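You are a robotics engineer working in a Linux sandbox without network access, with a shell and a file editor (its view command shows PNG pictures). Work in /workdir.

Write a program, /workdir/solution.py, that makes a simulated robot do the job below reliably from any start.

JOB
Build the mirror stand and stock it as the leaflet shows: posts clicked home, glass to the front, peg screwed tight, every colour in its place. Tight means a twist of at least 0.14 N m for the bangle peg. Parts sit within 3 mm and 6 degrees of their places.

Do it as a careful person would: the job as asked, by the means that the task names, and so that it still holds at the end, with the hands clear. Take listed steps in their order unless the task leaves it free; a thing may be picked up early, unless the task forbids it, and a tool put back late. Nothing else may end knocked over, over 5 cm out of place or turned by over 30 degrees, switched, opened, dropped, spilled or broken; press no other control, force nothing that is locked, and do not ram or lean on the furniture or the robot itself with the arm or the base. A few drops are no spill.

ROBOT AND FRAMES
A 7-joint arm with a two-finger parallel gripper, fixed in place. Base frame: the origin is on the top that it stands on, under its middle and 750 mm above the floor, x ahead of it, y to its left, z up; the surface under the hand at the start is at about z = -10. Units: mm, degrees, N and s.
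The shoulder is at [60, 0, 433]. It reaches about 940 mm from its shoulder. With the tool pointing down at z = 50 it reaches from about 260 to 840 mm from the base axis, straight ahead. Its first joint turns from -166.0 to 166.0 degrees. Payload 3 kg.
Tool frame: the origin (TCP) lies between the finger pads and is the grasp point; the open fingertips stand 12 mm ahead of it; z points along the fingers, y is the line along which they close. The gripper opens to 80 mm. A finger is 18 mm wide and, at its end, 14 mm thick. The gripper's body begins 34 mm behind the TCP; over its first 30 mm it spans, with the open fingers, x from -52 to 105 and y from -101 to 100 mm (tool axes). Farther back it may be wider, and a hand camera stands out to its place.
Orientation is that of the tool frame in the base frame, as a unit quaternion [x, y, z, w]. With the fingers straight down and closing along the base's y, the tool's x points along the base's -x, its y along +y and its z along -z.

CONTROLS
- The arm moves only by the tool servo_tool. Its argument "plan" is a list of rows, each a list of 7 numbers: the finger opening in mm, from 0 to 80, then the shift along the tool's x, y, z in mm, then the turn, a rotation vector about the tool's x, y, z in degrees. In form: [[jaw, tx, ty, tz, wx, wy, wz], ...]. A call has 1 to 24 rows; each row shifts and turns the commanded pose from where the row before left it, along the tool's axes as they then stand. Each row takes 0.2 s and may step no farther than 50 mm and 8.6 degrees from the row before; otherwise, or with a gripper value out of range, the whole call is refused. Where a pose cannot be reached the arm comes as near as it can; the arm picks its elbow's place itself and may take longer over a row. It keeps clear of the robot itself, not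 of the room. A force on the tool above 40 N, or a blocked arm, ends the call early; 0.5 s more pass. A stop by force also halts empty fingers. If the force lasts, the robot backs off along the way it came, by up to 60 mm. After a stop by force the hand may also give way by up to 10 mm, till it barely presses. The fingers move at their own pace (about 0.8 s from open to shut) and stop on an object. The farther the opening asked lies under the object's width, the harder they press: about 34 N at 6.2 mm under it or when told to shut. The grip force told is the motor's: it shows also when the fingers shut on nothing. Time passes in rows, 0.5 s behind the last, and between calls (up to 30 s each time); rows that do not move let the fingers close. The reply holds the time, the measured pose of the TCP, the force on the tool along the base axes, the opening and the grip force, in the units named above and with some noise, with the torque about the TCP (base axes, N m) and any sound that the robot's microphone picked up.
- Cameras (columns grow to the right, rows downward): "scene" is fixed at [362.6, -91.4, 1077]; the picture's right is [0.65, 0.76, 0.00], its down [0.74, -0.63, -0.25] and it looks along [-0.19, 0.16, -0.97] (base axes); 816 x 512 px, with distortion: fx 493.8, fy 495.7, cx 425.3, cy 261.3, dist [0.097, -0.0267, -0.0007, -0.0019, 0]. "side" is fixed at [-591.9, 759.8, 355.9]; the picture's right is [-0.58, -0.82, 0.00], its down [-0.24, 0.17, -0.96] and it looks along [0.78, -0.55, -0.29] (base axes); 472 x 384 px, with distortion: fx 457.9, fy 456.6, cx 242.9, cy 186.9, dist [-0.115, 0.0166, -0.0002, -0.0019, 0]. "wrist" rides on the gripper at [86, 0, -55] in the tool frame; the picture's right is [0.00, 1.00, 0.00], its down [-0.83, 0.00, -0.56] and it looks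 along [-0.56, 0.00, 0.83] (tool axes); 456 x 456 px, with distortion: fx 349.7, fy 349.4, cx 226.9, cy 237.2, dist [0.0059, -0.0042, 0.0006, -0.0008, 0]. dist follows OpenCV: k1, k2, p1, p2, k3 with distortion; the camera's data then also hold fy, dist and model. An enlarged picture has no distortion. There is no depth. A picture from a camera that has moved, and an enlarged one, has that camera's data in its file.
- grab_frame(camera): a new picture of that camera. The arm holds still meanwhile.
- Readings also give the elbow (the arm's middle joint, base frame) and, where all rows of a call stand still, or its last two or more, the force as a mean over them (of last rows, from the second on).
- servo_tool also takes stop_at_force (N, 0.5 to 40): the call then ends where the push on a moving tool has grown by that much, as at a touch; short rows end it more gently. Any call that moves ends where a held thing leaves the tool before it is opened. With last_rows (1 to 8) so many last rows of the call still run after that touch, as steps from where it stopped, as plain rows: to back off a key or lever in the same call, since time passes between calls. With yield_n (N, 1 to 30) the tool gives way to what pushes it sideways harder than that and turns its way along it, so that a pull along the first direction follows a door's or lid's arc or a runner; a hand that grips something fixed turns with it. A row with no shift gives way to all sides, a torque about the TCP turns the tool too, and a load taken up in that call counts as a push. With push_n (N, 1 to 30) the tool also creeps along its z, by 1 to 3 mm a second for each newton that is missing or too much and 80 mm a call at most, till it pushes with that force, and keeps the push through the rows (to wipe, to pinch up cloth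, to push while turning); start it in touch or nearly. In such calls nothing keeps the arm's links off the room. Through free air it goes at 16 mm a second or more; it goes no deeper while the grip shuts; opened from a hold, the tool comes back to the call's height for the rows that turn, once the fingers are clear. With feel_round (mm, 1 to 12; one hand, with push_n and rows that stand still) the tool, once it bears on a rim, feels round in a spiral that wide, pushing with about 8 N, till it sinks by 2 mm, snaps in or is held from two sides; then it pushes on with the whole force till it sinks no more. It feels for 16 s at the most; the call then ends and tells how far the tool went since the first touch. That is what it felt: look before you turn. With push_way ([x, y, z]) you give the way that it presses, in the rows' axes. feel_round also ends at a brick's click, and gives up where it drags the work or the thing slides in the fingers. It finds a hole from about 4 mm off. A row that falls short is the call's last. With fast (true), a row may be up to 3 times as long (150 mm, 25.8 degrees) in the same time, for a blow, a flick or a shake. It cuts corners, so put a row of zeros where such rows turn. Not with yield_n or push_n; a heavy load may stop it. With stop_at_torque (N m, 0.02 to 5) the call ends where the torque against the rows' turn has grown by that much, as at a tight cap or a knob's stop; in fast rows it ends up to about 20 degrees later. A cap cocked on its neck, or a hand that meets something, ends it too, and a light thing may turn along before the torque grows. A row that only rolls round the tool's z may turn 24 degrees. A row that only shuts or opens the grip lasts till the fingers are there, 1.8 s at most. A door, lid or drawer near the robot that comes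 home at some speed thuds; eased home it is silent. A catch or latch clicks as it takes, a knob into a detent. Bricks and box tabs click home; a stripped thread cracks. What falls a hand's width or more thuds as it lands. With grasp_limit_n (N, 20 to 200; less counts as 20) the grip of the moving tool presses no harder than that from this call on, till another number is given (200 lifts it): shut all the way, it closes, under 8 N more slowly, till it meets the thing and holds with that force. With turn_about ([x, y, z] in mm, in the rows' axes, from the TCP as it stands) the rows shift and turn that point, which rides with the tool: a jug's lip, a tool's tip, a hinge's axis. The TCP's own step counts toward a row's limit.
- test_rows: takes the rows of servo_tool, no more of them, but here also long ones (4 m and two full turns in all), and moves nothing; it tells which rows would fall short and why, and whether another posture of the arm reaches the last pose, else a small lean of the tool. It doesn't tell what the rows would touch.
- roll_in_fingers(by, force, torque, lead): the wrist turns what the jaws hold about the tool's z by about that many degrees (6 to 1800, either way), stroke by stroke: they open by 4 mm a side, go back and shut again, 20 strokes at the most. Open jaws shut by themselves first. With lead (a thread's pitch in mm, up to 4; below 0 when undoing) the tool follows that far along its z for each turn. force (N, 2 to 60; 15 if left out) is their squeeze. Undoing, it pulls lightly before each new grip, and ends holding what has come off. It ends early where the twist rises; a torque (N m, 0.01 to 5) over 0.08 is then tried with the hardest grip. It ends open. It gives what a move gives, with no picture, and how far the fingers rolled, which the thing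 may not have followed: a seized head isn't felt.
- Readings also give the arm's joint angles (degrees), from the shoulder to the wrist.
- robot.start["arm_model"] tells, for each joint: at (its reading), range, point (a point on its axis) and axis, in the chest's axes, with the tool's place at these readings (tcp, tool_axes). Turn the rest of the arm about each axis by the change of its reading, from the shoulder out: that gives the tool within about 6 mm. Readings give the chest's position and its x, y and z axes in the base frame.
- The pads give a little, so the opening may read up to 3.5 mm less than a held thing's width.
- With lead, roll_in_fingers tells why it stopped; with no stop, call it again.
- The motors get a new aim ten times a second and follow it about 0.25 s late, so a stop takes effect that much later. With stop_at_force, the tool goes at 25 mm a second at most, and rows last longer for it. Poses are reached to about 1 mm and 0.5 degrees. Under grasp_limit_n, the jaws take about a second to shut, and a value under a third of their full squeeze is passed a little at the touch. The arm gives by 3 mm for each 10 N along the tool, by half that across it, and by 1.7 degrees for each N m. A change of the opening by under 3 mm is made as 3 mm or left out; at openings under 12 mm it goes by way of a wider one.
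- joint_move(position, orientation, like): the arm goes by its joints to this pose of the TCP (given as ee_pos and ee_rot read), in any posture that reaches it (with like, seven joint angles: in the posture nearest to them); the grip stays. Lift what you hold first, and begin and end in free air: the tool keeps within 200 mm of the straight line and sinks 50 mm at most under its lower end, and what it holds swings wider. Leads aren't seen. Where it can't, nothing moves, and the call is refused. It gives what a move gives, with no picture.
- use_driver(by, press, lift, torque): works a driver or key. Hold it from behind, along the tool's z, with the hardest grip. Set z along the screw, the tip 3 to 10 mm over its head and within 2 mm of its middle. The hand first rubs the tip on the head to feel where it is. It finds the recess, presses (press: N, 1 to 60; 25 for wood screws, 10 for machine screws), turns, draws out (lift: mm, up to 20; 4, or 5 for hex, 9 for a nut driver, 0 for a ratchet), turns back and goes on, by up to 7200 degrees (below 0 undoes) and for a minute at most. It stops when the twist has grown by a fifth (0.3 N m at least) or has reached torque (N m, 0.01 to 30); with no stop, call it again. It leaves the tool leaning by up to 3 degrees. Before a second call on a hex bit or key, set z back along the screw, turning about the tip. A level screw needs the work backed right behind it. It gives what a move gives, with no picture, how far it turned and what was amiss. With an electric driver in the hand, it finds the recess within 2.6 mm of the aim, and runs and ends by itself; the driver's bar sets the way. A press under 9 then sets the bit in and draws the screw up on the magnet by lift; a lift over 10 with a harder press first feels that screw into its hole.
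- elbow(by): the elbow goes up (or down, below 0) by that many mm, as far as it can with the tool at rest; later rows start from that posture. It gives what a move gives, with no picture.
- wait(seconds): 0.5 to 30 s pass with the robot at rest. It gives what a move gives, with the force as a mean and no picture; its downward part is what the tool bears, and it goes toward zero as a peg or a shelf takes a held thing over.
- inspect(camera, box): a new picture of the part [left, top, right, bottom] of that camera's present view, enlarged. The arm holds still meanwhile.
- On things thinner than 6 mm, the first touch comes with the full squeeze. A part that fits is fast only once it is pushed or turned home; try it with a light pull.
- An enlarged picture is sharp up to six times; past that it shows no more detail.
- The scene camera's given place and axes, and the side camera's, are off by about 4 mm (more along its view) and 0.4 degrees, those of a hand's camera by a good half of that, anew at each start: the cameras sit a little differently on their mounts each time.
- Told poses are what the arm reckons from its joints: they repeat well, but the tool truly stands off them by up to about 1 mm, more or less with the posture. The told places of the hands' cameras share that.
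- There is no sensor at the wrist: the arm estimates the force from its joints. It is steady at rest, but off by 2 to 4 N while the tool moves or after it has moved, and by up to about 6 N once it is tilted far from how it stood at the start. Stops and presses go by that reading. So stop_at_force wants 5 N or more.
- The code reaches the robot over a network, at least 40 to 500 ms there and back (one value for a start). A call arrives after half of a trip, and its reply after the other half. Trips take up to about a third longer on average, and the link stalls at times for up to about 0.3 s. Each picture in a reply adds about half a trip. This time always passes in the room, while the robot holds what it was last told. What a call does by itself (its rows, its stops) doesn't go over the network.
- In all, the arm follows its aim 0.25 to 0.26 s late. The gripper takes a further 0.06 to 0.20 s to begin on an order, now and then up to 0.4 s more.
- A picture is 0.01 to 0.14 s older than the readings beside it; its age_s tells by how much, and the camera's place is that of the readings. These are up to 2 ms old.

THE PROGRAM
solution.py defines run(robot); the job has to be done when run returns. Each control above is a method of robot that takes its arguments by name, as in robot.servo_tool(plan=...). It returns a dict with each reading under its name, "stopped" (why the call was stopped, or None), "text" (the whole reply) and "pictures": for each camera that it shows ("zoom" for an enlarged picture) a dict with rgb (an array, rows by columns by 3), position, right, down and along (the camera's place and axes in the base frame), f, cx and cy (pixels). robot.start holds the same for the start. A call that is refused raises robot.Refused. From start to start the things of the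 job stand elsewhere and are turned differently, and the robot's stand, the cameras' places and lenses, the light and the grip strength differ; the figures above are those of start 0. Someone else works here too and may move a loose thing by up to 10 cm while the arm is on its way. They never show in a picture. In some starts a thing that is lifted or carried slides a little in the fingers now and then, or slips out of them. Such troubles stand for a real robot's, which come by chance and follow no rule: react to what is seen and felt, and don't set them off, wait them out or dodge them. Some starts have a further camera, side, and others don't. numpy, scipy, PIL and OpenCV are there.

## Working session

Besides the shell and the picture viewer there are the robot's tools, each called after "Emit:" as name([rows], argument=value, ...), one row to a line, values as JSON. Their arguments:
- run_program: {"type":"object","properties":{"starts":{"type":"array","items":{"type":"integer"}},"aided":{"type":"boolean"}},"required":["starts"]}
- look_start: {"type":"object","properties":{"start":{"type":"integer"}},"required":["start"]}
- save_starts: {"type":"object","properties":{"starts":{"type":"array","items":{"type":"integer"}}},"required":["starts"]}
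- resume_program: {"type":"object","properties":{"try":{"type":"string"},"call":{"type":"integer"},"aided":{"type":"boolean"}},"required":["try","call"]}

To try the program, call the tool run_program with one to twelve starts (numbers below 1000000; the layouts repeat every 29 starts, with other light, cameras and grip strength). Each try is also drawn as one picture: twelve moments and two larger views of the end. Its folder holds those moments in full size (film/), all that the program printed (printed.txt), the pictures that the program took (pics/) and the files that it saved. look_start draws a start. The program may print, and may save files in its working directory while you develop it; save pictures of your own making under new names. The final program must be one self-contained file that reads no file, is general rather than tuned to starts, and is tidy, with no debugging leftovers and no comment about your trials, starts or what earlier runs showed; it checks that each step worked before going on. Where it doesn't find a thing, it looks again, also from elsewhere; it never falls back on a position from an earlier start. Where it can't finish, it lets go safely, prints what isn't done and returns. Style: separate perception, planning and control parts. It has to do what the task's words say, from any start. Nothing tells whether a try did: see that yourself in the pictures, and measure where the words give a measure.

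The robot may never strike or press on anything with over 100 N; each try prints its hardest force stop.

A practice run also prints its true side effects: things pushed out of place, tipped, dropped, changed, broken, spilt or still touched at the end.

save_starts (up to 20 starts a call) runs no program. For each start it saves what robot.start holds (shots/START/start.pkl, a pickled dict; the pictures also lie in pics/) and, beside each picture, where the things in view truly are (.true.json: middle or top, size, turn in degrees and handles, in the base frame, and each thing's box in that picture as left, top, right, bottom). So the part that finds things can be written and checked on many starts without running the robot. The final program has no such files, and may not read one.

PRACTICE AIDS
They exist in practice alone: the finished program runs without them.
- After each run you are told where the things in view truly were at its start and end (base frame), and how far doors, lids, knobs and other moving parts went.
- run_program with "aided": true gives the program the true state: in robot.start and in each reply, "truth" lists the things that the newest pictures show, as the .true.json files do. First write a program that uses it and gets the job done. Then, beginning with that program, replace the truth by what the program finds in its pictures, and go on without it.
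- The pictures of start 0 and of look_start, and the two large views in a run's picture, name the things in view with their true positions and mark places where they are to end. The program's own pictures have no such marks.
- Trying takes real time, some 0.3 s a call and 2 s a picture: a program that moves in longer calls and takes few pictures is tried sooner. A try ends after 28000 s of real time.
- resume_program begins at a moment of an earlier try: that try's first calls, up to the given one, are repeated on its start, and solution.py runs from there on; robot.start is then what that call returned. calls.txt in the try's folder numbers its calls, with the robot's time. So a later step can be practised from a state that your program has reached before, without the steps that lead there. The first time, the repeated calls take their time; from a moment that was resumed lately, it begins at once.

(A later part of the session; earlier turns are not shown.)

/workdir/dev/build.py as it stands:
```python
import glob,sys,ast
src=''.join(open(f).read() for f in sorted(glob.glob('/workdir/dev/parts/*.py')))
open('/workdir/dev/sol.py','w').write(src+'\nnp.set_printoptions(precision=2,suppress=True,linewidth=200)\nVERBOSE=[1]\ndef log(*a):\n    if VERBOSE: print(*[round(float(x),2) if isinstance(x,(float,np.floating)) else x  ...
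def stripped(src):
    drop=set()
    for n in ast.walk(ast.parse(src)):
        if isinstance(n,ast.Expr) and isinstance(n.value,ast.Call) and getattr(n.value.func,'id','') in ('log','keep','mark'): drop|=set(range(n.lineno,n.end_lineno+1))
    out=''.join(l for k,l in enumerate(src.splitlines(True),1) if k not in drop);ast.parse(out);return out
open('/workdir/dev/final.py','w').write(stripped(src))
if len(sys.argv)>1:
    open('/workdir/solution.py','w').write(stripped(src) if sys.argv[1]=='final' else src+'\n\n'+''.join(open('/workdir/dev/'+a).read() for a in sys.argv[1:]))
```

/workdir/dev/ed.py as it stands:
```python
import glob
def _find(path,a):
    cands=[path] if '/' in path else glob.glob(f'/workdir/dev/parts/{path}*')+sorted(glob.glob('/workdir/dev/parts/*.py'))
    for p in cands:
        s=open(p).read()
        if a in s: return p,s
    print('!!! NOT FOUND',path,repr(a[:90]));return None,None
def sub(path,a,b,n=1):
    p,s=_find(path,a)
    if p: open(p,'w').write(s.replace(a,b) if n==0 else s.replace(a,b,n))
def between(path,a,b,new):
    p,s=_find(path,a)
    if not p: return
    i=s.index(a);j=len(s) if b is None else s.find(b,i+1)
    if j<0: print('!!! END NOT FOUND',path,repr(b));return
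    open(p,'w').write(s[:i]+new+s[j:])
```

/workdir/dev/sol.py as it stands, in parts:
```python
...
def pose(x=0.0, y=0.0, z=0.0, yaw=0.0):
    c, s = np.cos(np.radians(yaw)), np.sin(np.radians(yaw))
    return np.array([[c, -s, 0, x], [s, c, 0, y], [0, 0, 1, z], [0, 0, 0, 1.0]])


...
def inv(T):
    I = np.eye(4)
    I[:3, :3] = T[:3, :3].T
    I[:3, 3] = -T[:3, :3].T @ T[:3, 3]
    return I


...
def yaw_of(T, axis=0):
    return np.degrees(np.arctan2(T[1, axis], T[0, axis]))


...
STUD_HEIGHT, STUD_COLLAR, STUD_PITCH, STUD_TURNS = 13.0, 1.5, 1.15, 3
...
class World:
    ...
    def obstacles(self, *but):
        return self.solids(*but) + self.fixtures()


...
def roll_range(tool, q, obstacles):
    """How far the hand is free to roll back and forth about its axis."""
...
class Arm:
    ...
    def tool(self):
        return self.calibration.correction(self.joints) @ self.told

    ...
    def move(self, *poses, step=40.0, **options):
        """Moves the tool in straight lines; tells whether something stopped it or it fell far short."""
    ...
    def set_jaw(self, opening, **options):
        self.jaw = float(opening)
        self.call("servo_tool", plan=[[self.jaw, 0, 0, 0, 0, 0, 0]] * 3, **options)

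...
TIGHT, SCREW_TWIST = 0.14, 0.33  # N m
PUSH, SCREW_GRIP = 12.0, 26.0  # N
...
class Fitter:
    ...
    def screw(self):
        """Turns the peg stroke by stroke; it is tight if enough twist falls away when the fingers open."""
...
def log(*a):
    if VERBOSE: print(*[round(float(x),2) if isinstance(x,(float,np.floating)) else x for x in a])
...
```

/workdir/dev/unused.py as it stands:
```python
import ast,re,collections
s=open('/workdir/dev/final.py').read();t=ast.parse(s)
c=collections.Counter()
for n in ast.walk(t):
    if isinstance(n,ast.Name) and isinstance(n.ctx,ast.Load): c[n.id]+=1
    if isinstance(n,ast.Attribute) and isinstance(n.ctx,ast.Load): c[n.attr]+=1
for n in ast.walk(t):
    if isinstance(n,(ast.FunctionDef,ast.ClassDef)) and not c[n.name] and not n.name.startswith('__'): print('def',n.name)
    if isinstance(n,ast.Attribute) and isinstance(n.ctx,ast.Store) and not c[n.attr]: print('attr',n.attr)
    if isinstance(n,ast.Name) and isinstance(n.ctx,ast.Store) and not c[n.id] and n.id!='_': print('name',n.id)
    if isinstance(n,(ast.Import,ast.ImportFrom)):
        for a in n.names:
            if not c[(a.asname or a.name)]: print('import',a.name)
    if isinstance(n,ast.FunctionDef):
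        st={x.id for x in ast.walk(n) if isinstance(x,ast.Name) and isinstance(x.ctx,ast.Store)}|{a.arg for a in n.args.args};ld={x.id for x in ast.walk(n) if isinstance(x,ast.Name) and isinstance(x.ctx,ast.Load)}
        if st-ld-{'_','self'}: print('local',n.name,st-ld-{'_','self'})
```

```bash
cd /workdir/dev; python3 - <<'EOF'
from ed import *
between('64','    def screw(self):',None,'''    def screw(self):
        """Turns the peg stroke by stroke; tells whether it got tight.

        A stroke is firm if enough twist falls away when the fingers open.  That reading is noisy,
        so before the thread's full length is run it takes several firm strokes in a row.
        """
        arm = self.arm
        start, turned, firm = arm.tool, 0.0, 0
        low, high = roll_range(start, arm.joints, self.world.obstacles())
        log('range', low, high)
        while turned < 360 * (STUD_TURNS + 3) and high > low:
            begin = yaw_of(inv(start) @ arm.tool)
            end = start @ pose(z=STUD_PITCH * min((turned + high - begin) / 360, STUD_TURNS), yaw=high)
            stopped = arm.move(end, stop_at_torque=SCREW_TWIST, grasp_limit_n=SCREW_GRIP)
            if stopped:
                arm.move(arm.tool @ pose(yaw=1.5))
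            turned += max(yaw_of(inv(start) @ arm.tool) - begin, 5)
            twisting = arm.reading["torque"][2]
            arm.set_jaw(52)
            log('stroke', turned, twisting, twisting - arm.reading["torque"][2], arm.tool[:3, 3] - start[:3, 3])
            firm = firm + 1 if twisting - arm.reading["torque"][2] > 1.4 * TIGHT else 0
            if firm > 3 or (firm and turned > 360 * STUD_TURNS + (-12 if stopped else 20)):
                return True
            arm.move(end @ pose(yaw=low - high))
            arm.set_jaw(0)
        return False
''')
EOF
for r in 050_start229 048_start204 049_start208 054_start306; do grep "stroke\|torque grew" /workdir/runs/$r/printed.txt | awk '/grew/{printf "S "} /stroke/{printf "%d/%s ", $3,$5}'; echo; done
```

```text
4/0.01 100/0.05 195/-0.16 290/0.09 385/0.08 481/-0.02 576/-0.01 671/-0.05 766/-0.03 861/0.03 957/0.09 S 975/0.03 1070/0.2 S 1078/0.2 S 1084/0.04 S 1091/0.12 S 1099/0.18 S 1108/-0.01 S 1114/0.24 
79/0.01 174/-0.31 269/-0.01 364/-0.05 459/0.04 S 478/0.01 573/0.05 668/0.01 763/-0.1 858/0.11 953/-0.04 1049/0.02 S 1081/0.19 S 1085/0.21 S 1096/0.29 
4/0.08 99/0.05 195/-0.09 290/-0.14 385/0.06 480/-0.01 S 554/0.01 S 614/0.02 709/0.06 804/0.09 900/0.06 S 920/0.03 1015/-0.08 S 1069/0.23 
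60/-0.02 135/-0.1 210/-0.04 285/0.01 361/-0.02 435/-0.02 511/-0.05 586/-0.02 661/0.01 735/-0.02 811/-0.01 886/-0.01 961/-0.02 1036/0.09 S 1071/0.23 
```

```bash
cd /workdir/dev; python3 - <<'EOF'
from ed import *
sub('64','360 * STUD_TURNS + (-12 if stopped else 20)','360 * STUD_TURNS + (0 if stopped else 20)')
EOF
grep -oh "'heard': '[a-z, ]*'" /workdir/runs/0[45]*/printed.txt | sort | uniq -c; grep -h "placed" /workdir/runs/0{49,50,54}*/printed.txt | awk '{n=$3" "$4; if($4=="True"||$4=="False")n=$3; ok=($0~/True/); c[n]++; f[n]+=!ok; if($(NF-1)>m[n])m[n]=$(NF-1); if($NF>a[n])a[n]=$NF} END{for(k in c)print k,c[k],f[k],m[k],a[k]}'
```

```text
    165 'heard': 'snap'
      7 'heard': 'thud'
      2 'heard': 'thud, thud'
teal nail 33 0 1.74 0.51
yellow nail 33 0 2.69 3.12
second post 35 0 1.58 1.12
top rail 35 0 1.57 1.07
purple lipstick 34 0 2.99 2.22
pink lipstick 34 0 2.86 2.08
red lipstick 33 0 1.99 1.74
mirror 35 20 9.59 0.86
brush holder 34 0 1.64 0.71
bangle peg 34 0 1.19 0.63
lipstick rack 34 0 1.51 2.06
first post 36 0 2.51 0.94
orange lipstick 34 0 2.78 2.0
black powder 32 0 2.05 1.33
white blusher 33 0 1.73 0.68
bangle 34 1 2.34 0.07
```

```bash
cd /workdir/dev; echo '{"aided":1,"setbacks":8}' > cfg.json; python3 build.py final && python3 unused.py; awk 'length>120' final.py; python3 build.py dev.py; df -h /workdir | tail -1
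```

```text
def run
/dev/vda        252G   12G   70G  14% /
```

Emit:
run_program(starts=[230,231,232,233,234,235,236,237,238,239,240,241], aided=true)

```text
start 230: the program ran to its end; ended at 1073 s after 653 calls; force stops 0; side effects: none; picture: runs/059_start230/film.png
truly, at the start (base frame, mm): mirror middle [8.0, 470.0, 66.0], turned -28.0 degrees; top rail middle [-77.0, 306.0, 18.0], turned -28.0 degrees; bangle middle [578.0, 6.0, 12.0], turned -41.0 degrees; lipstick rack middle [390.0, -66.0, 18.0], turned -41.0 degrees; brush holder middle [283.0, -109.0, 20.0], turned -137.0 degrees; red lipstick middle [453.0, -39.0, 40.0], turned -41.0 degrees; pink lipstick middle [453.0, 108.0, 40.0], turned -29.0 degrees; orange lipstick middle [566.0, -61.0, 40.0], turned 40.0 degrees; purple lipstick middle [419.0, -10.0, 40.0], turned -41.0 degrees; teal nail polish middle [436.0, 68.0, 37.0], turned 79.0 degrees; yellow nail polish middle [481.0, 16.0, 37.0], turned -41.0 degrees; black powder brush middle [505.0, 141.0, 15.0], turned 30.0 degrees; white blusher brush middle [520.0, 69.0, 65.0], turned -41.0 degrees; grooved post middle [-91.0, 409.0, 78.0], turned -28.0 degrees; grooved post middle [-38.0, 381.0, 78.0], turned -28.0 degrees; bangle peg middle [24.0, 349.0, 30.0], turned 152.0 degrees
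truly, at the end (base frame, mm): mirror middle [307.0, 273.0, 82.0], turned -41.0 degrees; top rail middle [307.0, 273.0, 151.0], turned 138.0 degrees; bangle middle [347.0, 130.0, 28.0], turned 68.0 degrees; lipstick rack middle [223.0, 226.0, 22.0], turned -41.0 degrees; brush holder middle [155.0, 304.0, 30.0], turned 139.0 degrees; red lipstick middle [186.0, 259.0, 48.0], turned 49.0 degrees; pink lipstick middle [210.0, 237.0, 48.0], turned -131.0 degrees; orange lipstick middle [235.0, 215.0, 48.0], turned 139.0 degrees; purple lipstick middle [260.0, 193.0, 48.0], turned 49.0 degrees; teal nail polish middle [285.0, 155.0, 41.0], turned 22.0 degrees; yellow nail polish middle [316.0, 191.0, 41.0], turned -93.0 degrees; black powder brush middle [168.0, 319.0, 73.0], turned 135.0 degrees; white blusher brush middle [141.0, 289.0, 73.0], turned 77.0 degrees; grooved post middle [240.0, 331.0, 82.0], turned -41.0 degrees; grooved post middle [372.0, 215.0, 82.0], turned -42.0 degrees; bangle peg middle [347.0, 131.0, 46.0], turned 112.0 degrees
                                                                                                                                                                                                                                                                                                                                                                                                                                                                                                                                                                                                                                                                                                                                                                                                                                                                                                                                                                                                                                                                                                                                                                                                                                                                                                                                                                                   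                                                                                                                                                                                                                                                                                                                                                                                                                                                                                                                                                                                                                                                                                                                                                                                                                                                                                                                                                                                                                                                                                                                                                                                                
open: [] 1073 s

start 231: the program ran to its end; ended at 1102 s after 721 calls; force stops 0; side effects: none; picture: runs/059_start231/film.png
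truly, at the start (base frame, mm): mirror middle [64.0, 497.0, 68.0], turned -44.0 degrees; top rail middle [-64.0, 363.0, 20.0], turned -44.0 degrees; bangle middle [570.0, 26.0, 14.0], turned 172.0 degrees; lipstick rack middle [374.0, -36.0, 20.0], turned -47.0 degrees; brush holder middle [238.0, -95.0, 22.0], turned -175.0 degrees; red lipstick middle [450.0, -17.0, 42.0], turned 60.0 degrees; pink lipstick middle [425.0, 7.0, 42.0], turned -128.0 degrees; orange lipstick middle [471.0, -78.0, 42.0], turned 13.0 degrees; purple lipstick middle [538.0, -58.0, 42.0], turned 29.0 degrees; teal nail polish middle [450.0, 84.0, 39.0], turned 164.0 degrees; yellow nail polish middle [473.0, 36.0, 39.0], turned -47.0 degrees; black powder brush middle [514.0, 121.0, 17.0], turned -140.0 degrees; white blusher brush middle [517.0, 84.0, 67.0], turned -47.0 degrees; grooved post middle [-48.0, 466.0, 80.0], turned -44.0 degrees; grooved post middle [-5.0, 424.0, 80.0], turned -44.0 degrees; bangle peg middle [46.0, 376.0, 32.0], turned 136.0 degrees
truly, at the end (base frame, mm): mirror middle [316.0, 291.0, 84.0], turned -45.0 degrees; top rail middle [316.0, 290.0, 153.0], turned 135.0 degrees; bangle middle [349.0, 146.0, 30.0], turned 97.0 degrees; lipstick rack middle [230.0, 249.0, 24.0], turned 135.0 degrees; brush holder middle [165.0, 331.0, 32.0], turned 135.0 degrees; red lipstick middle [195.0, 283.0, 50.0], turned 135.0 degrees; pink lipstick middle [218.0, 260.0, 50.0], turned -135.0 degrees; orange lipstick middle [241.0, 237.0, 50.0], turned 45.0 degrees; purple lipstick middle [265.0, 214.0, 50.0], turned 46.0 degrees; teal nail polish middle [288.0, 174.0, 43.0], turned -166.0 degrees; yellow nail polish middle [321.0, 208.0, 43.0], turned -91.0 degrees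; black powder brush middle [179.0, 345.0, 75.0], turned 25.0 degrees; white blusher brush middle [151.0, 317.0, 75.0], turned 105.0 degrees; grooved post middle [254.0, 352.0, 84.0], turned -45.0 degrees; grooved post middle [379.0, 229.0, 84.0], turned -45.0 degrees; bangle peg middle [349.0, 146.0, 48.0], turned -160.0 degrees
                                                                                                                                                                                                                                                                                                                                                                                                                                                                                                                                                                                                                                                                                                                                                                                                                                                                                                                                                                                                                                                                                                                                                                                                                                                                                                                                                                                                                                                                                                                                                                                                                                                                                                                                                                                                                                                                                                                                                                                                                                                                                                                                                    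                                                                                                                                                                                                                                                                                                                                                                                                                               
open: [] 1135 s

start 232: the program ran to its end; ended at 1318 s after 846 calls; force stops 0; side effects: none; picture: runs/059_start232/film.png
truly, at the start (base frame, mm): mirror middle [65.0, 486.0, 59.0], turned -62.0 degrees; top rail middle [-98.0, 400.0, 11.0], turned -62.0 degrees; bangle middle [523.0, -54.0, 5.0], turned -51.0 degrees; lipstick rack middle [325.0, -93.0, 11.0], turned -51.0 degrees; brush holder middle [227.0, -199.0, 14.0], turned 37.0 degrees; red lipstick middle [441.0, -16.0, 33.0], turned -85.0 degrees; pink lipstick middle [436.0, 123.0, 27.0], turned 117.0 degrees; orange lipstick middle [354.0, 3.0, 33.0], turned 160.0 degrees; purple lipstick middle [384.0, -64.0, 33.0], turned -104.0 degrees; teal nail polish middle [392.0, 19.0, 30.0], turned -51.0 degrees; yellow nail polish middle [431.0, -129.0, 30.0], turned 7.0 degrees; black powder brush middle [442.0, 60.0, 59.0], turned -51.0 degrees; white blusher brush middle [477.0, 18.0, 59.0], turned -51.0 degrees; grooved post middle [-52.0, 492.0, 71.0], turned -62.0 degrees; grooved post middle [-23.0, 440.0, 71.0], turned -62.0 degrees; bangle peg middle [9.0, 378.0, 23.0], turned 118.0 degrees
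truly, at the end (base frame, mm): mirror middle [295.0, 254.0, 75.0], turned -51.0 degrees; top rail middle [295.0, 254.0, 144.0], turned 129.0 degrees; bangle middle [311.0, 107.0, 21.0], turned 138.0 degrees; lipstick rack middle [205.0, 222.0, 15.0], turned -51.0 degrees; brush holder middle [152.0, 311.0, 24.0], turned 128.0 degrees; red lipstick middle [174.0, 261.0, 41.0], turned 39.0 degrees; pink lipstick middle [195.0, 235.0, 41.0], turned -51.0 degrees; orange lipstick middle [216.0, 209.0, 41.0], turned -141.0 degrees; purple lipstick middle [236.0, 183.0, 41.0], turned -51.0 degrees; teal nail polish middle [254.0, 141.0, 34.0], turned 19.0 degrees; yellow nail polish middle [291.0, 171.0, 34.0], turned -58.0 degrees; black powder brush middle [167.0, 324.0, 67.0], turned 129.0 degrees; white blusher brush middle [136.0, 299.0, 67.0], turned -96.0 degrees; grooved post middle [241.0, 322.0, 75.0], turned -51.0 degrees; grooved post middle [351.0, 185.0, 75.0], turned -52.0 degrees; bangle peg middle [311.0, 106.0, 39.0], turned 113.0 degrees
                                                                                                                                                                                                                                                                                                                                                                                                                                                                                                                                                                                                                                                                                                                                                                                                                                                                                                                                                                                                                                                                                                                                                                                                                                                                                                                                                                                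                                                                                                                                                                                                                                                                                                                                                                                                                                                                                                                                                                                                                                                                                                                                                                                                                                                                                                                                                                                                                                                                                                                                                                                                   
open: [] 1203 s

start 233: the program ran to its end; ended at 1059 s after 670 calls; force stops 0; side effects: none; picture: runs/059_start233/film.png
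truly, at the start (base frame, mm): mirror middle [41.0, 478.0, 62.0], turned -59.0 degrees; top rail middle [-117.0, 382.0, 14.0], turned -59.0 degrees; bangle middle [573.0, -45.0, 8.0], turned -115.0 degrees; lipstick rack middle [362.0, -98.0, 14.0], turned -48.0 degrees; brush holder middle [347.0, -201.0, 17.0], turned -54.0 degrees; red lipstick middle [446.0, -74.0, 36.0], turned 57.0 degrees; pink lipstick middle [368.0, -12.0, 36.0], turned -48.0 degrees; orange lipstick middle [462.0, -141.0, 36.0], turned 15.0 degrees; purple lipstick middle [435.0, 36.0, 36.0], turned 133.0 degrees; teal nail polish middle [419.0, -9.0, 33.0], turned -51.0 degrees; yellow nail polish middle [462.0, -27.0, 33.0], turned -48.0 degrees; black powder brush middle [515.0, -122.0, 13.0], turned -120.0 degrees; white blusher brush middle [507.0, 20.0, 62.0], turned -48.0 degrees; grooved post middle [-76.0, 478.0, 75.0], turned -59.0 degrees; grooved post middle [-45.0, 426.0, 75.0], turned -59.0 degrees; bangle peg middle [-8.0, 367.0, 26.0], turned 121.0 degrees
truly, at the end (base frame, mm): mirror middle [292.0, 265.0, 78.0], turned -48.0 degrees; top rail middle [292.0, 265.0, 148.0], turned 132.0 degrees; bangle middle [318.0, 118.0, 24.0], turned -103.0 degrees; lipstick rack middle [204.0, 228.0, 18.0], turned -48.0 degrees; brush holder middle [144.0, 312.0, 27.0], turned 132.0 degrees; red lipstick middle [171.0, 264.0, 44.0], turned 42.0 degrees; pink lipstick middle [193.0, 240.0, 44.0], turned -48.0 degrees; orange lipstick middle [215.0, 215.0, 44.0], turned 42.0 degrees; purple lipstick middle [237.0, 191.0, 44.0], turned 42.0 degrees; teal nail polish middle [258.0, 150.0, 37.0], turned -53.0 degrees; yellow nail polish middle [293.0, 182.0, 37.0], turned -66.0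 degrees; black powder brush middle [159.0, 325.0, 70.0], turned 110.0 degrees; white blusher brush middle [130.0, 299.0, 70.0], turned -33.0 degrees; grooved post middle [233.0, 329.0, 79.0], turned -48.0 degrees; grooved post middle [351.0, 199.0, 79.0], turned -48.0 degrees; bangle peg middle [317.0, 118.0, 43.0], turned -30.0 degrees
                                                                                                                                                                                                                                                                                                                                                                                                                                                                                                                                                                                                                                                                                                                                                                                                                                                                                                                                                                                                                                                                                                                                                                                                                                                                                                                                                                                                                                                                                                                                                                                                                                                                                                                                                                                                                                                                                                                                                                                                                                                                                                                                            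                                                                                                                                                                                                                                                                                                                                                                                                                                       
open: [] 1067 s

start 234: the program ran to its end; ended at 1290 s after 840 calls; force stops 1, the hardest at 40 N; side effects: none; picture: runs/059_start234/film.png
truly, at the start (base frame, mm): mirror middle [367.0, 296.0, 65.0], turned -100.0 degrees; top rail middle [184.0, 327.0, 17.0], turned -100.0 degrees; bangle middle [370.0, -423.0, 11.0], turned -91.0 degrees; lipstick rack middle [195.0, -325.0, 17.0], turned -91.0 degrees; brush holder middle [215.0, -435.0, 26.0], turned -91.0 degrees; red lipstick middle [256.0, -356.0, 39.0], turned -91.0 degrees; pink lipstick middle [258.0, -266.0, 39.0], turned -91.0 degrees; orange lipstick middle [293.0, -435.0, 39.0], turned 150.0 degrees; purple lipstick middle [244.0, -310.0, 39.0], turned -169.0 degrees; teal nail polish middle [327.0, -273.0, 36.0], turned -41.0 degrees; yellow nail polish middle [316.0, -342.0, 36.0], turned -91.0 degrees; black powder brush middle [408.0, -245.0, 15.0], turned 75.0 degrees; white blusher brush middle [382.0, -338.0, 65.0], turned -91.0 degrees; grooved post middle [278.0, 372.0, 77.0], turned -100.0 degrees; grooved post middle [268.0, 313.0, 77.0], turned -100.0 degrees; bangle peg middle [250.0, 259.0, 23.0], turned -66.0 degrees
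truly, at the end (base frame, mm): mirror middle [394.0, -22.0, 81.0], turned -90.0 degrees; top rail middle [393.0, -22.0, 150.0], turned 90.0 degrees; bangle middle [313.0, -147.0, 27.0], turned 103.0 degrees; lipstick rack middle [304.0, 10.0, 21.0], turned 90.0 degrees; brush holder middle [317.0, 114.0, 30.0], turned 90.0 degrees; red lipstick middle [305.0, 60.0, 47.0], turned 0.0 degrees; pink lipstick middle [305.0, 27.0, 47.0], turned -179.0 degrees; orange lipstick middle [304.0, -6.0, 47.0], turned 90.0 degrees; purple lipstick middle [304.0, -39.0, 47.0], turned 89.0 degrees; teal nail polish middle [291.0, -83.0, 40.0], turned 20.0 degrees; yellow nail polish middle [338.0, -84.0, 40.0], turned -134.0 degrees; black powder brush middle [337.0, 114.0, 73.0], turned -154.0 degrees; white blusher brush middle [297.0, 115.0, 73.0], turned 33.0 degrees; grooved post middle [395.0, 66.0, 81.0], turned -90.0 degrees; grooved post middle [393.0, -110.0, 81.0], turned -91.0 degrees; bangle peg middle [313.0, -146.0, 45.0], turned 101.0 degrees
                                                                                                                                                                                                                                                                                                                                                                                                                                                                                                                                                                                                                                                                                                                                                                                                                                                                                                                                                                                                                                                                                                                                                                                                                                                                                                                                                                                       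                                                                                                                                                                                                                                                                                                                                                                                                                                                                                                                                                                                                                                                                                                                                                                                                                                                                                                                                                                                                                                                                                                                                                                                            
open: [] 1350 s

start 235: the program ran to its end; ended at 966 s after 632 calls; force stops 0; side effects: none; picture: runs/059_start235/film.png
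truly, at the start (base frame, mm): mirror middle [49.0, 493.0, 61.0], turned -42.0 degrees; top rail middle [-74.0, 355.0, 13.0], turned -42.0 degrees; bangle middle [549.0, 6.0, 7.0], turned -144.0 degrees; lipstick rack middle [364.0, -59.0, 13.0], turned 135.0 degrees; brush holder middle [289.0, -138.0, 15.0], turned 67.0 degrees; red lipstick middle [450.0, -47.0, 35.0], turned 58.0 degrees; pink lipstick middle [368.0, 13.0, 35.0], turned -46.0 degrees; orange lipstick middle [498.0, -49.0, 35.0], turned -46.0 degrees; purple lipstick middle [441.0, 4.0, 35.0], turned 94.0 degrees; teal nail polish middle [422.0, 44.0, 32.0], turned -46.0 degrees; yellow nail polish middle [521.0, -85.0, 32.0], turned 46.0 degrees; black powder brush middle [468.0, 89.0, 60.0], turned -46.0 degrees; white blusher brush middle [507.0, 50.0, 60.0], turned -46.0 degrees; grooved post middle [-62.0, 458.0, 73.0], turned -42.0 degrees; grooved post middle [-17.0, 418.0, 73.0], turned -42.0 degrees; bangle peg middle [35.0, 372.0, 25.0], turned 138.0 degrees
truly, at the end (base frame, mm): mirror middle [315.0, 274.0, 77.0], turned -47.0 degrees; top rail middle [315.0, 273.0, 146.0], turned 134.0 degrees; bangle middle [345.0, 128.0, 23.0], turned 154.0 degrees; lipstick rack middle [229.0, 235.0, 17.0], turned 134.0 degrees; brush holder middle [167.0, 318.0, 25.0], turned 134.0 degrees; red lipstick middle [195.0, 270.0, 43.0], turned 44.0 degrees; pink lipstick middle [218.0, 246.0, 43.0], turned -46.0 degrees; orange lipstick middle [240.0, 223.0, 43.0], turned -136.0 degrees; purple lipstick middle [263.0, 199.0, 43.0], turned 44.0 degrees; teal nail polish middle [284.0, 158.0, 36.0], turned 27.0 degrees; yellow nail polish middle [318.0, 190.0, 36.0], turned -44.0 degrees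; black powder brush middle [181.0, 332.0, 68.0], turned 29.0 degrees; white blusher brush middle [153.0, 304.0, 68.0], turned -76.0 degrees; grooved post middle [376.0, 210.0, 77.0], turned -46.0 degrees; grooved post middle [255.0, 337.0, 77.0], turned -47.0 degrees; bangle peg middle [344.0, 128.0, 41.0], turned 52.0 degrees
                                                                                                                                                                                                                                                                                                                                                                                                                                                                                                                                                                                                                                                                                                                                                                                                                                                                                                                                                                                                                                                                                                                                                                                                                                                                                                                                                                                                                                                                                                                                                                                                                                                                                                                                                                                                                                                                                                                                                                                                                                                                                                                                                      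                                                                                                                                                                                                                                                                                                                                                                                                                             
open: [] 1021 s

start 236: the program ran to its end; ended at 1390 s after 831 calls; force stops 0; side effects: none; picture: runs/059_start236/film.png
truly, at the start (base frame, mm): mirror middle [342.0, 309.0, 65.0], turned -87.0 degrees; top rail middle [157.0, 300.0, 17.0], turned -87.0 degrees; bangle middle [402.0, -405.0, 11.0], turned -84.0 degrees; lipstick rack middle [105.0, -292.0, 11.0], turned -71.0 degrees; brush holder middle [241.0, -422.0, 26.0], turned -150.0 degrees; red lipstick middle [300.0, -422.0, 39.0], turned 48.0 degrees; pink lipstick middle [272.0, -262.0, 39.0], turned -84.0 degrees; orange lipstick middle [335.0, -392.0, 39.0], turned -84.0 degrees; purple lipstick middle [267.0, -313.0, 39.0], turned -19.0 degrees; teal nail polish middle [333.0, -271.0, 36.0], turned -84.0 degrees; yellow nail polish middle [339.0, -331.0, 36.0], turned -84.0 degrees; black powder brush middle [446.0, -221.0, 8.0], turned -164.0 degrees; white blusher brush middle [403.0, -319.0, 65.0], turned -84.0 degrees; grooved post middle [239.0, 364.0, 77.0], turned -87.0 degrees; grooved post middle [242.0, 304.0, 77.0], turned -87.0 degrees; bangle peg middle [245.0, 234.0, 29.0], turned 93.0 degrees
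truly, at the end (base frame, mm): mirror middle [382.0, -34.0, 81.0], turned -92.0 degrees; top rail middle [382.0, -34.0, 150.0], turned 88.0 degrees; bangle middle [298.0, -156.0, 27.0], turned -131.0 degrees; lipstick rack middle [293.0, 2.0, 21.0], turned 88.0 degrees; brush holder middle [310.0, 104.0, 30.0], turned 88.0 degrees; red lipstick middle [296.0, 52.0, 47.0], turned -2.0 degrees; pink lipstick middle [294.0, 18.0, 47.0], turned 178.0 degrees; orange lipstick middle [293.0, -15.0, 47.0], turned -92.0 degrees; purple lipstick middle [291.0, -47.0, 47.0], turned -92.0 degrees; teal nail polish middle [277.0, -91.0, 40.0], turned -164.0 degrees; yellow nail polish middle [325.0, -93.0, 40.0], turned -147.0 degrees; black powder brush middle [330.0, 103.0, 73.0], turned -6.0 degrees; white blusher brush middle [290.0, 106.0, 73.0], turned 29.0 degrees; grooved post middle [386.0, 55.0, 81.0], turned -92.0 degrees; grooved post middle [379.0, -121.0, 81.0], turned -92.0 degrees; bangle peg middle [297.0, -155.0, 45.0], turned -27.0 degrees
                                                                                                                                                                                                                                                                                                                                                                                                                                                                                                                                                                                                                                                                                                                                                                                                                                                                                                                                                                                                                                                                                                                                                                                                                                                                                                                                                                                    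                                                                                                                                                                                                                                                                                                                                                                                                                                                                                                                                                                                                                                                                                                                                                                                                                                                                                                                                                                                                                                                                                                                                                                                               
open: [] 1537 s

start 237: the program ran to its end; ended at 2008 s after 1455 calls; force stops 0; side effects: none; picture: runs/059_start237/film.png
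truly, at the start (base frame, mm): mirror middle [281.0, 408.0, 65.0], turned -81.0 degrees; top rail middle [98.0, 378.0, 17.0], turned -81.0 degrees; bangle middle [342.0, -357.0, 11.0], turned -94.0 degrees; lipstick rack middle [173.0, -248.0, 17.0], turned -94.0 degrees; brush holder middle [200.0, -363.0, 26.0], turned -80.0 degrees; red lipstick middle [290.0, -333.0, 39.0], turned 70.0 degrees; pink lipstick middle [236.0, -297.0, 39.0], turned -29.0 degrees; orange lipstick middle [275.0, -366.0, 39.0], turned 176.0 degrees; purple lipstick middle [236.0, -238.0, 39.0], turned -94.0 degrees; teal nail polish middle [298.0, -213.0, 36.0], turned -94.0 degrees; yellow nail polish middle [293.0, -273.0, 36.0], turned -94.0 degrees; black powder brush middle [384.0, -227.0, 17.0], turned 179.0 degrees; white blusher brush middle [359.0, -273.0, 65.0], turned -94.0 degrees; grooved post middle [173.0, 451.0, 77.0], turned -81.0 degrees; grooved post middle [182.0, 392.0, 77.0], turned -81.0 degrees; bangle peg middle [204.0, 328.0, 23.0], turned 37.0 degrees
truly, at the end (base frame, mm): mirror middle [346.0, 55.0, 81.0], turned -88.0 degrees; top rail middle [346.0, 55.0, 150.0], turned -88.0 degrees; bangle middle [342.0, -357.0, 11.0], turned -94.0 degrees; lipstick rack middle [254.0, 83.0, 21.0], turned 92.0 degrees; brush holder middle [264.0, 187.0, 30.0], turned 92.0 degrees; red lipstick middle [252.0, 133.0, 47.0], turned 2.0 degrees; pink lipstick middle [254.0, 100.0, 47.0], turned -88.0 degrees; orange lipstick middle [255.0, 67.0, 47.0], turned -88.0 degrees; purple lipstick middle [235.0, -234.0, 39.0], turned 174.0 degrees; teal nail polish middle [298.0, -213.0, 36.0], turned -94.0 degrees; yellow nail polish middle [293.0, -273.0, 36.0], turned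 -94.0 degrees; black powder brush middle [389.0, -205.0, 13.0], turned 178.0 degrees; white blusher brush middle [359.0, -273.0, 65.0], turned -94.0 degrees; grooved post middle [342.0, 142.0, 82.0], turned -88.0 degrees; grooved post middle [349.0, -34.0, 82.0], turned 92.0 degrees; bangle peg middle [270.0, -74.0, 45.0], turned -133.0 degrees
                                                                                                                                                                                                                                                                                                                                                                                                                                                                                                                                                                                                                                                                                                                                                                                                                                                                                                                                                                                                                                                                                                                                                                                                                                                                                                                                                                                                                                                                                                                                                                                                                                                                                                                                                                                                                                                                                                                                                                                                                                                                                                                                    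                                                                                                                                                                                                                                                                                                                                                                                    
open: ['purple lipstick', 'teal nail polish', 'yellow nail polish'] 1908 s

start 238: the program ran to its end; ended at 1251 s after 762 calls; force stops 0; side effects: none; picture: runs/059_start238/film.png
truly, at the start (base frame, mm): mirror middle [364.0, 380.0, 68.0], turned -91.0 degrees; top rail middle [95.0, 250.0, 6.0], turned -13.0 degrees; bangle middle [384.0, -314.0, 14.0], turned -92.0 degrees; lipstick rack middle [211.0, -211.0, 20.0], turned -92.0 degrees; brush holder middle [229.0, -322.0, 28.0], turned -92.0 degrees; red lipstick middle [272.0, -244.0, 42.0], turned -92.0 degrees; pink lipstick middle [276.0, -154.0, 42.0], turned -92.0 degrees; orange lipstick middle [298.0, -321.0, 42.0], turned -145.0 degrees; purple lipstick middle [274.0, -199.0, 42.0], turned -92.0 degrees; teal nail polish middle [335.0, -172.0, 39.0], turned -92.0 degrees; yellow nail polish middle [313.0, -224.0, 39.0], turned 83.0 degrees; black powder brush middle [539.0, -293.0, 12.0], turned -47.0 degrees; white blusher brush middle [398.0, -229.0, 67.0], turned -92.0 degrees; grooved post middle [265.0, 441.0, 80.0], turned -91.0 degrees; grooved post middle [264.0, 381.0, 80.0], turned -91.0 degrees; bangle peg middle [263.0, 311.0, 32.0], turned 89.0 degrees
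truly, at the end (base frame, mm): mirror middle [399.0, 77.0, 84.0], turned -88.0 degrees; top rail middle [399.0, 76.0, 153.0], turned -88.0 degrees; bangle middle [325.0, -51.0, 30.0], turned 104.0 degrees; lipstick rack middle [308.0, 106.0, 24.0], turned -88.0 degrees; brush holder middle [317.0, 209.0, 32.0], turned 92.0 degrees; red lipstick middle [306.0, 155.0, 50.0], turned 2.0 degrees; pink lipstick middle [307.0, 122.0, 50.0], turned -87.0 degrees; orange lipstick middle [308.0, 90.0, 50.0], turned -88.0 degrees; purple lipstick middle [309.0, 56.0, 50.0], turned -88.0 degrees; teal nail polish middle [299.0, 11.0, 43.0], turned -70.0 degrees; yellow nail polish middle [346.0, 13.0, 43.0], turned 57.0 degrees; black powder brush middle [337.0, 210.0, 75.0], turned -171.0 degrees; white blusher brush middle [297.0, 208.0, 75.0], turned -103.0 degrees; grooved post middle [396.0, 165.0, 84.0], turned -88.0 degrees; grooved post middle [402.0, -11.0, 84.0], turned -88.0 degrees; bangle peg middle [323.0, -51.0, 48.0], turned -38.0 degrees
                                                                                                                                                                                                                                                                                                                                                                                                                                                                                                                                                                                                                                                                                                                                                                                                                                                                                                                                                                                                                                                                                                                                                                                                                                                                                                                                                                                       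                                                                                                                                                                                                                                                                                                                                                                                                                                                                                                                                                                                                                                                                                                                                                                                                                                                                                                                                                                                                                                                                                                                                                                                            
open: [] 1269 s

start 239: the program ran to its end; ended at 1247 s after 788 calls; force stops 0; side effects: none; picture: runs/059_start239/film.png
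truly, at the start (base frame, mm): mirror middle [395.0, 390.0, 65.0], turned -90.0 degrees; top rail middle [112.0, 288.0, 9.0], turned -2.0 degrees; bangle middle [373.0, -356.0, 11.0], turned -97.0 degrees; lipstick rack middle [221.0, -232.0, 17.0], turned 92.0 degrees; brush holder middle [217.0, -352.0, 25.0], turned -97.0 degrees; red lipstick middle [267.0, -277.0, 39.0], turned -97.0 degrees; pink lipstick middle [278.0, -188.0, 39.0], turned -97.0 degrees; orange lipstick middle [442.0, -133.0, 33.0], turned -164.0 degrees; purple lipstick middle [272.0, -232.0, 39.0], turned -97.0 degrees; teal nail polish middle [298.0, -358.0, 36.0], turned -145.0 degrees; yellow nail polish middle [348.0, -277.0, 36.0], turned -156.0 degrees; black powder brush middle [551.0, -248.0, 8.0], turned 122.0 degrees; white blusher brush middle [393.0, -273.0, 64.0], turned -97.0 degrees; grooved post middle [294.0, 450.0, 77.0], turned -90.0 degrees; grooved post middle [295.0, 390.0, 77.0], turned -90.0 degrees; bangle peg middle [295.0, 320.0, 29.0], turned 90.0 degrees
truly, at the end (base frame, mm): mirror middle [410.0, 63.0, 81.0], turned -92.0 degrees; top rail middle [410.0, 62.0, 150.0], turned -92.0 degrees; bangle middle [327.0, -61.0, 27.0], turned 95.0 degrees; lipstick rack middle [322.0, 97.0, 21.0], turned -92.0 degrees; brush holder middle [338.0, 200.0, 29.0], turned 88.0 degrees; red lipstick middle [324.0, 147.0, 47.0], turned -2.0 degrees; pink lipstick middle [322.0, 114.0, 47.0], turned -2.0 degrees; orange lipstick middle [321.0, 81.0, 47.0], turned 89.0 degrees; purple lipstick middle [320.0, 48.0, 47.0], turned -2.0 degrees; teal nail polish middle [307.0, 4.0, 40.0], turned -178.0 degrees; yellow nail polish middle [354.0, 3.0, 40.0], turned -127.0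 degrees; black powder brush middle [358.0, 199.0, 72.0], turned -140.0 degrees; white blusher brush middle [318.0, 201.0, 72.0], turned -1.0 degrees; grooved post middle [414.0, 151.0, 81.0], turned -92.0 degrees; grooved post middle [408.0, -25.0, 81.0], turned -92.0 degrees; bangle peg middle [327.0, -60.0, 45.0], turned -15.0 degrees
                                                                                                                                                                                                                                                                                                                                                                                                                                                                                                                                                                                                                                                                                                                                                                                                                                                                                                                                                                                                                                                                                                                                                                                                                                                                                                                                                                                                                                                                                                                                                                                                                                                                                                                                                                                                                                                                                                                                                                                                                                                                                                                                            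                                                                                                                                                                                                                                                                                                                                                                                                                                       
open: [] 1286 s

start 240: the program ran to its end; ended at 1483 s after 771 calls; force stops 0; side effects: none; picture: runs/059_start240/film.png
truly, at the start (base frame, mm): mirror middle [335.0, 342.0, 67.0], turned -94.0 degrees; top rail middle [151.0, 357.0, 19.0], turned -94.0 degrees; bangle middle [352.0, -373.0, 13.0], turned 86.0 degrees; lipstick rack middle [226.0, -307.0, 19.0], turned -86.0 degrees; brush holder middle [104.0, -355.0, 22.0], turned 141.0 degrees; red lipstick middle [420.0, -422.0, 41.0], turned 82.0 degrees; pink lipstick middle [308.0, -298.0, 41.0], turned 32.0 degrees; orange lipstick middle [280.0, -421.0, 41.0], turned -146.0 degrees; purple lipstick middle [423.0, -348.0, 41.0], turned -4.0 degrees; teal nail polish middle [344.0, -253.0, 38.0], turned -86.0 degrees; yellow nail polish middle [349.0, -313.0, 38.0], turned -86.0 degrees; black powder brush middle [409.0, -248.0, 67.0], turned -86.0 degrees; white blusher brush middle [413.0, -303.0, 67.0], turned -86.0 degrees; grooved post middle [240.0, 410.0, 79.0], turned -94.0 degrees; grooved post middle [235.0, 350.0, 79.0], turned -94.0 degrees; bangle peg middle [245.0, 269.0, 25.0], turned -113.0 degrees
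truly, at the end (base frame, mm): mirror middle [404.0, -2.0, 83.0], turned -88.0 degrees; top rail middle [404.0, -2.0, 152.0], turned -88.0 degrees; bangle middle [330.0, -129.0, 29.0], turned -33.0 degrees; lipstick rack middle [313.0, 26.0, 23.0], turned -88.0 degrees; brush holder middle [323.0, 130.0, 32.0], turned -88.0 degrees; red lipstick middle [311.0, 76.0, 49.0], turned 1.0 degrees; pink lipstick middle [312.0, 43.0, 49.0], turned 1.0 degrees; orange lipstick middle [314.0, 9.0, 49.0], turned -88.0 degrees; purple lipstick middle [314.0, -23.0, 49.0], turned 92.0 degrees; teal nail polish middle [304.0, -68.0, 42.0], turned -23.0 degrees; yellow nail polish middle [351.0, -67.0, 42.0], turned -144.0 degrees; black powder brush middle [343.0, 131.0, 75.0], turned -163.0 degrees; white blusher brush middle [303.0, 130.0, 75.0], turned 79.0 degrees; grooved post middle [402.0, 85.0, 84.0], turned -88.0 degrees; grooved post middle [407.0, -91.0, 84.0], turned -88.0 degrees; bangle peg middle [329.0, -130.0, 47.0], turned 79.0 degrees
                                                                                                                                                                                                                                                                                                                                                                                                                                                                                                                                                                                                                                                                                                                                                                                                                                                                                                                                                                                                                                                                                                                                                                                                                                                                                                                                                                                          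                                                                                                                                                                                                                                                                                                                                                                                                                                                                                                                                                                                                                                                                                                                                                                                                                                                                                                                                                                                                                                                                                                                                                                                         
open: [] 1325 s

start 241: the program ran to its end; ended at 1328 s after 802 calls; force stops 0; side effects: none; picture: runs/059_start241/film.png
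truly, at the start (base frame, mm): mirror middle [342.0, 248.0, 64.0], turned -79.0 degrees; top rail middle [160.0, 212.0, 16.0], turned -79.0 degrees; bangle middle [423.0, -446.0, 10.0], turned -83.0 degrees; lipstick rack middle [112.0, -315.0, 10.0], turned 45.0 degrees; brush holder middle [271.0, -478.0, 25.0], turned -83.0 degrees; red lipstick middle [302.0, -394.0, 38.0], turned -83.0 degrees; pink lipstick middle [291.0, -305.0, 38.0], turned -83.0 degrees; orange lipstick middle [357.0, -433.0, 38.0], turned -83.0 degrees; purple lipstick middle [274.0, -357.0, 38.0], turned 140.0 degrees; teal nail polish middle [353.0, -313.0, 35.0], turned -83.0 degrees; yellow nail polish middle [384.0, -382.0, 35.0], turned 123.0 degrees; black powder brush middle [372.0, -490.0, 13.0], turned 164.0 degrees; white blusher brush middle [424.0, -360.0, 64.0], turned -83.0 degrees; grooved post middle [232.0, 287.0, 76.0], turned -79.0 degrees; grooved post middle [244.0, 229.0, 76.0], turned -79.0 degrees; bangle peg middle [257.0, 160.0, 28.0], turned 101.0 degrees
truly, at the end (base frame, mm): mirror middle [408.0, -66.0, 80.0], turned -83.0 degrees; top rail middle [407.0, -66.0, 149.0], turned 97.0 degrees; bangle middle [343.0, -200.0, 26.0], turned -61.0 degrees; lipstick rack middle [314.0, -45.0, 20.0], turned 97.0 degrees; brush holder middle [315.0, 59.0, 29.0], turned 97.0 degrees; red lipstick middle [308.0, 4.0, 46.0], turned 7.0 degrees; pink lipstick middle [312.0, -28.0, 46.0], turned -174.0 degrees; orange lipstick middle [316.0, -62.0, 46.0], turned -173.0 degrees; purple lipstick middle [320.0, -94.0, 46.0], turned -174.0 degrees; teal nail polish middle [313.0, -139.0, 39.0], turned -48.0 degrees; yellow nail polish middle [360.0, -134.0, 39.0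], turned 161.0 degrees; black powder brush middle [335.0, 62.0, 72.0], turned 145.0 degrees; white blusher brush middle [296.0, 56.0, 72.0], turned 114.0 degrees; grooved post middle [397.0, 22.0, 81.0], turned -83.0 degrees; grooved post middle [418.0, -153.0, 81.0], turned 97.0 degrees; bangle peg middle [342.0, -199.0, 44.0], turned -129.0 degrees
                                                                                                                                                                                                                                                                                                                                                                                                                                                                                                                                                                                                                                                                                                                                                                                                                                                                                                                                                                                                                                                                                                                                                                                                                                                                                                                                                                                                                                                                                                                                                                                                                                                                                                                                                                                                                                                                                                                                                                                                                                                                                                                              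                                                                                                                                                                                                                                                                                                                                                                                                                                                     
open: [] 1274 s
```

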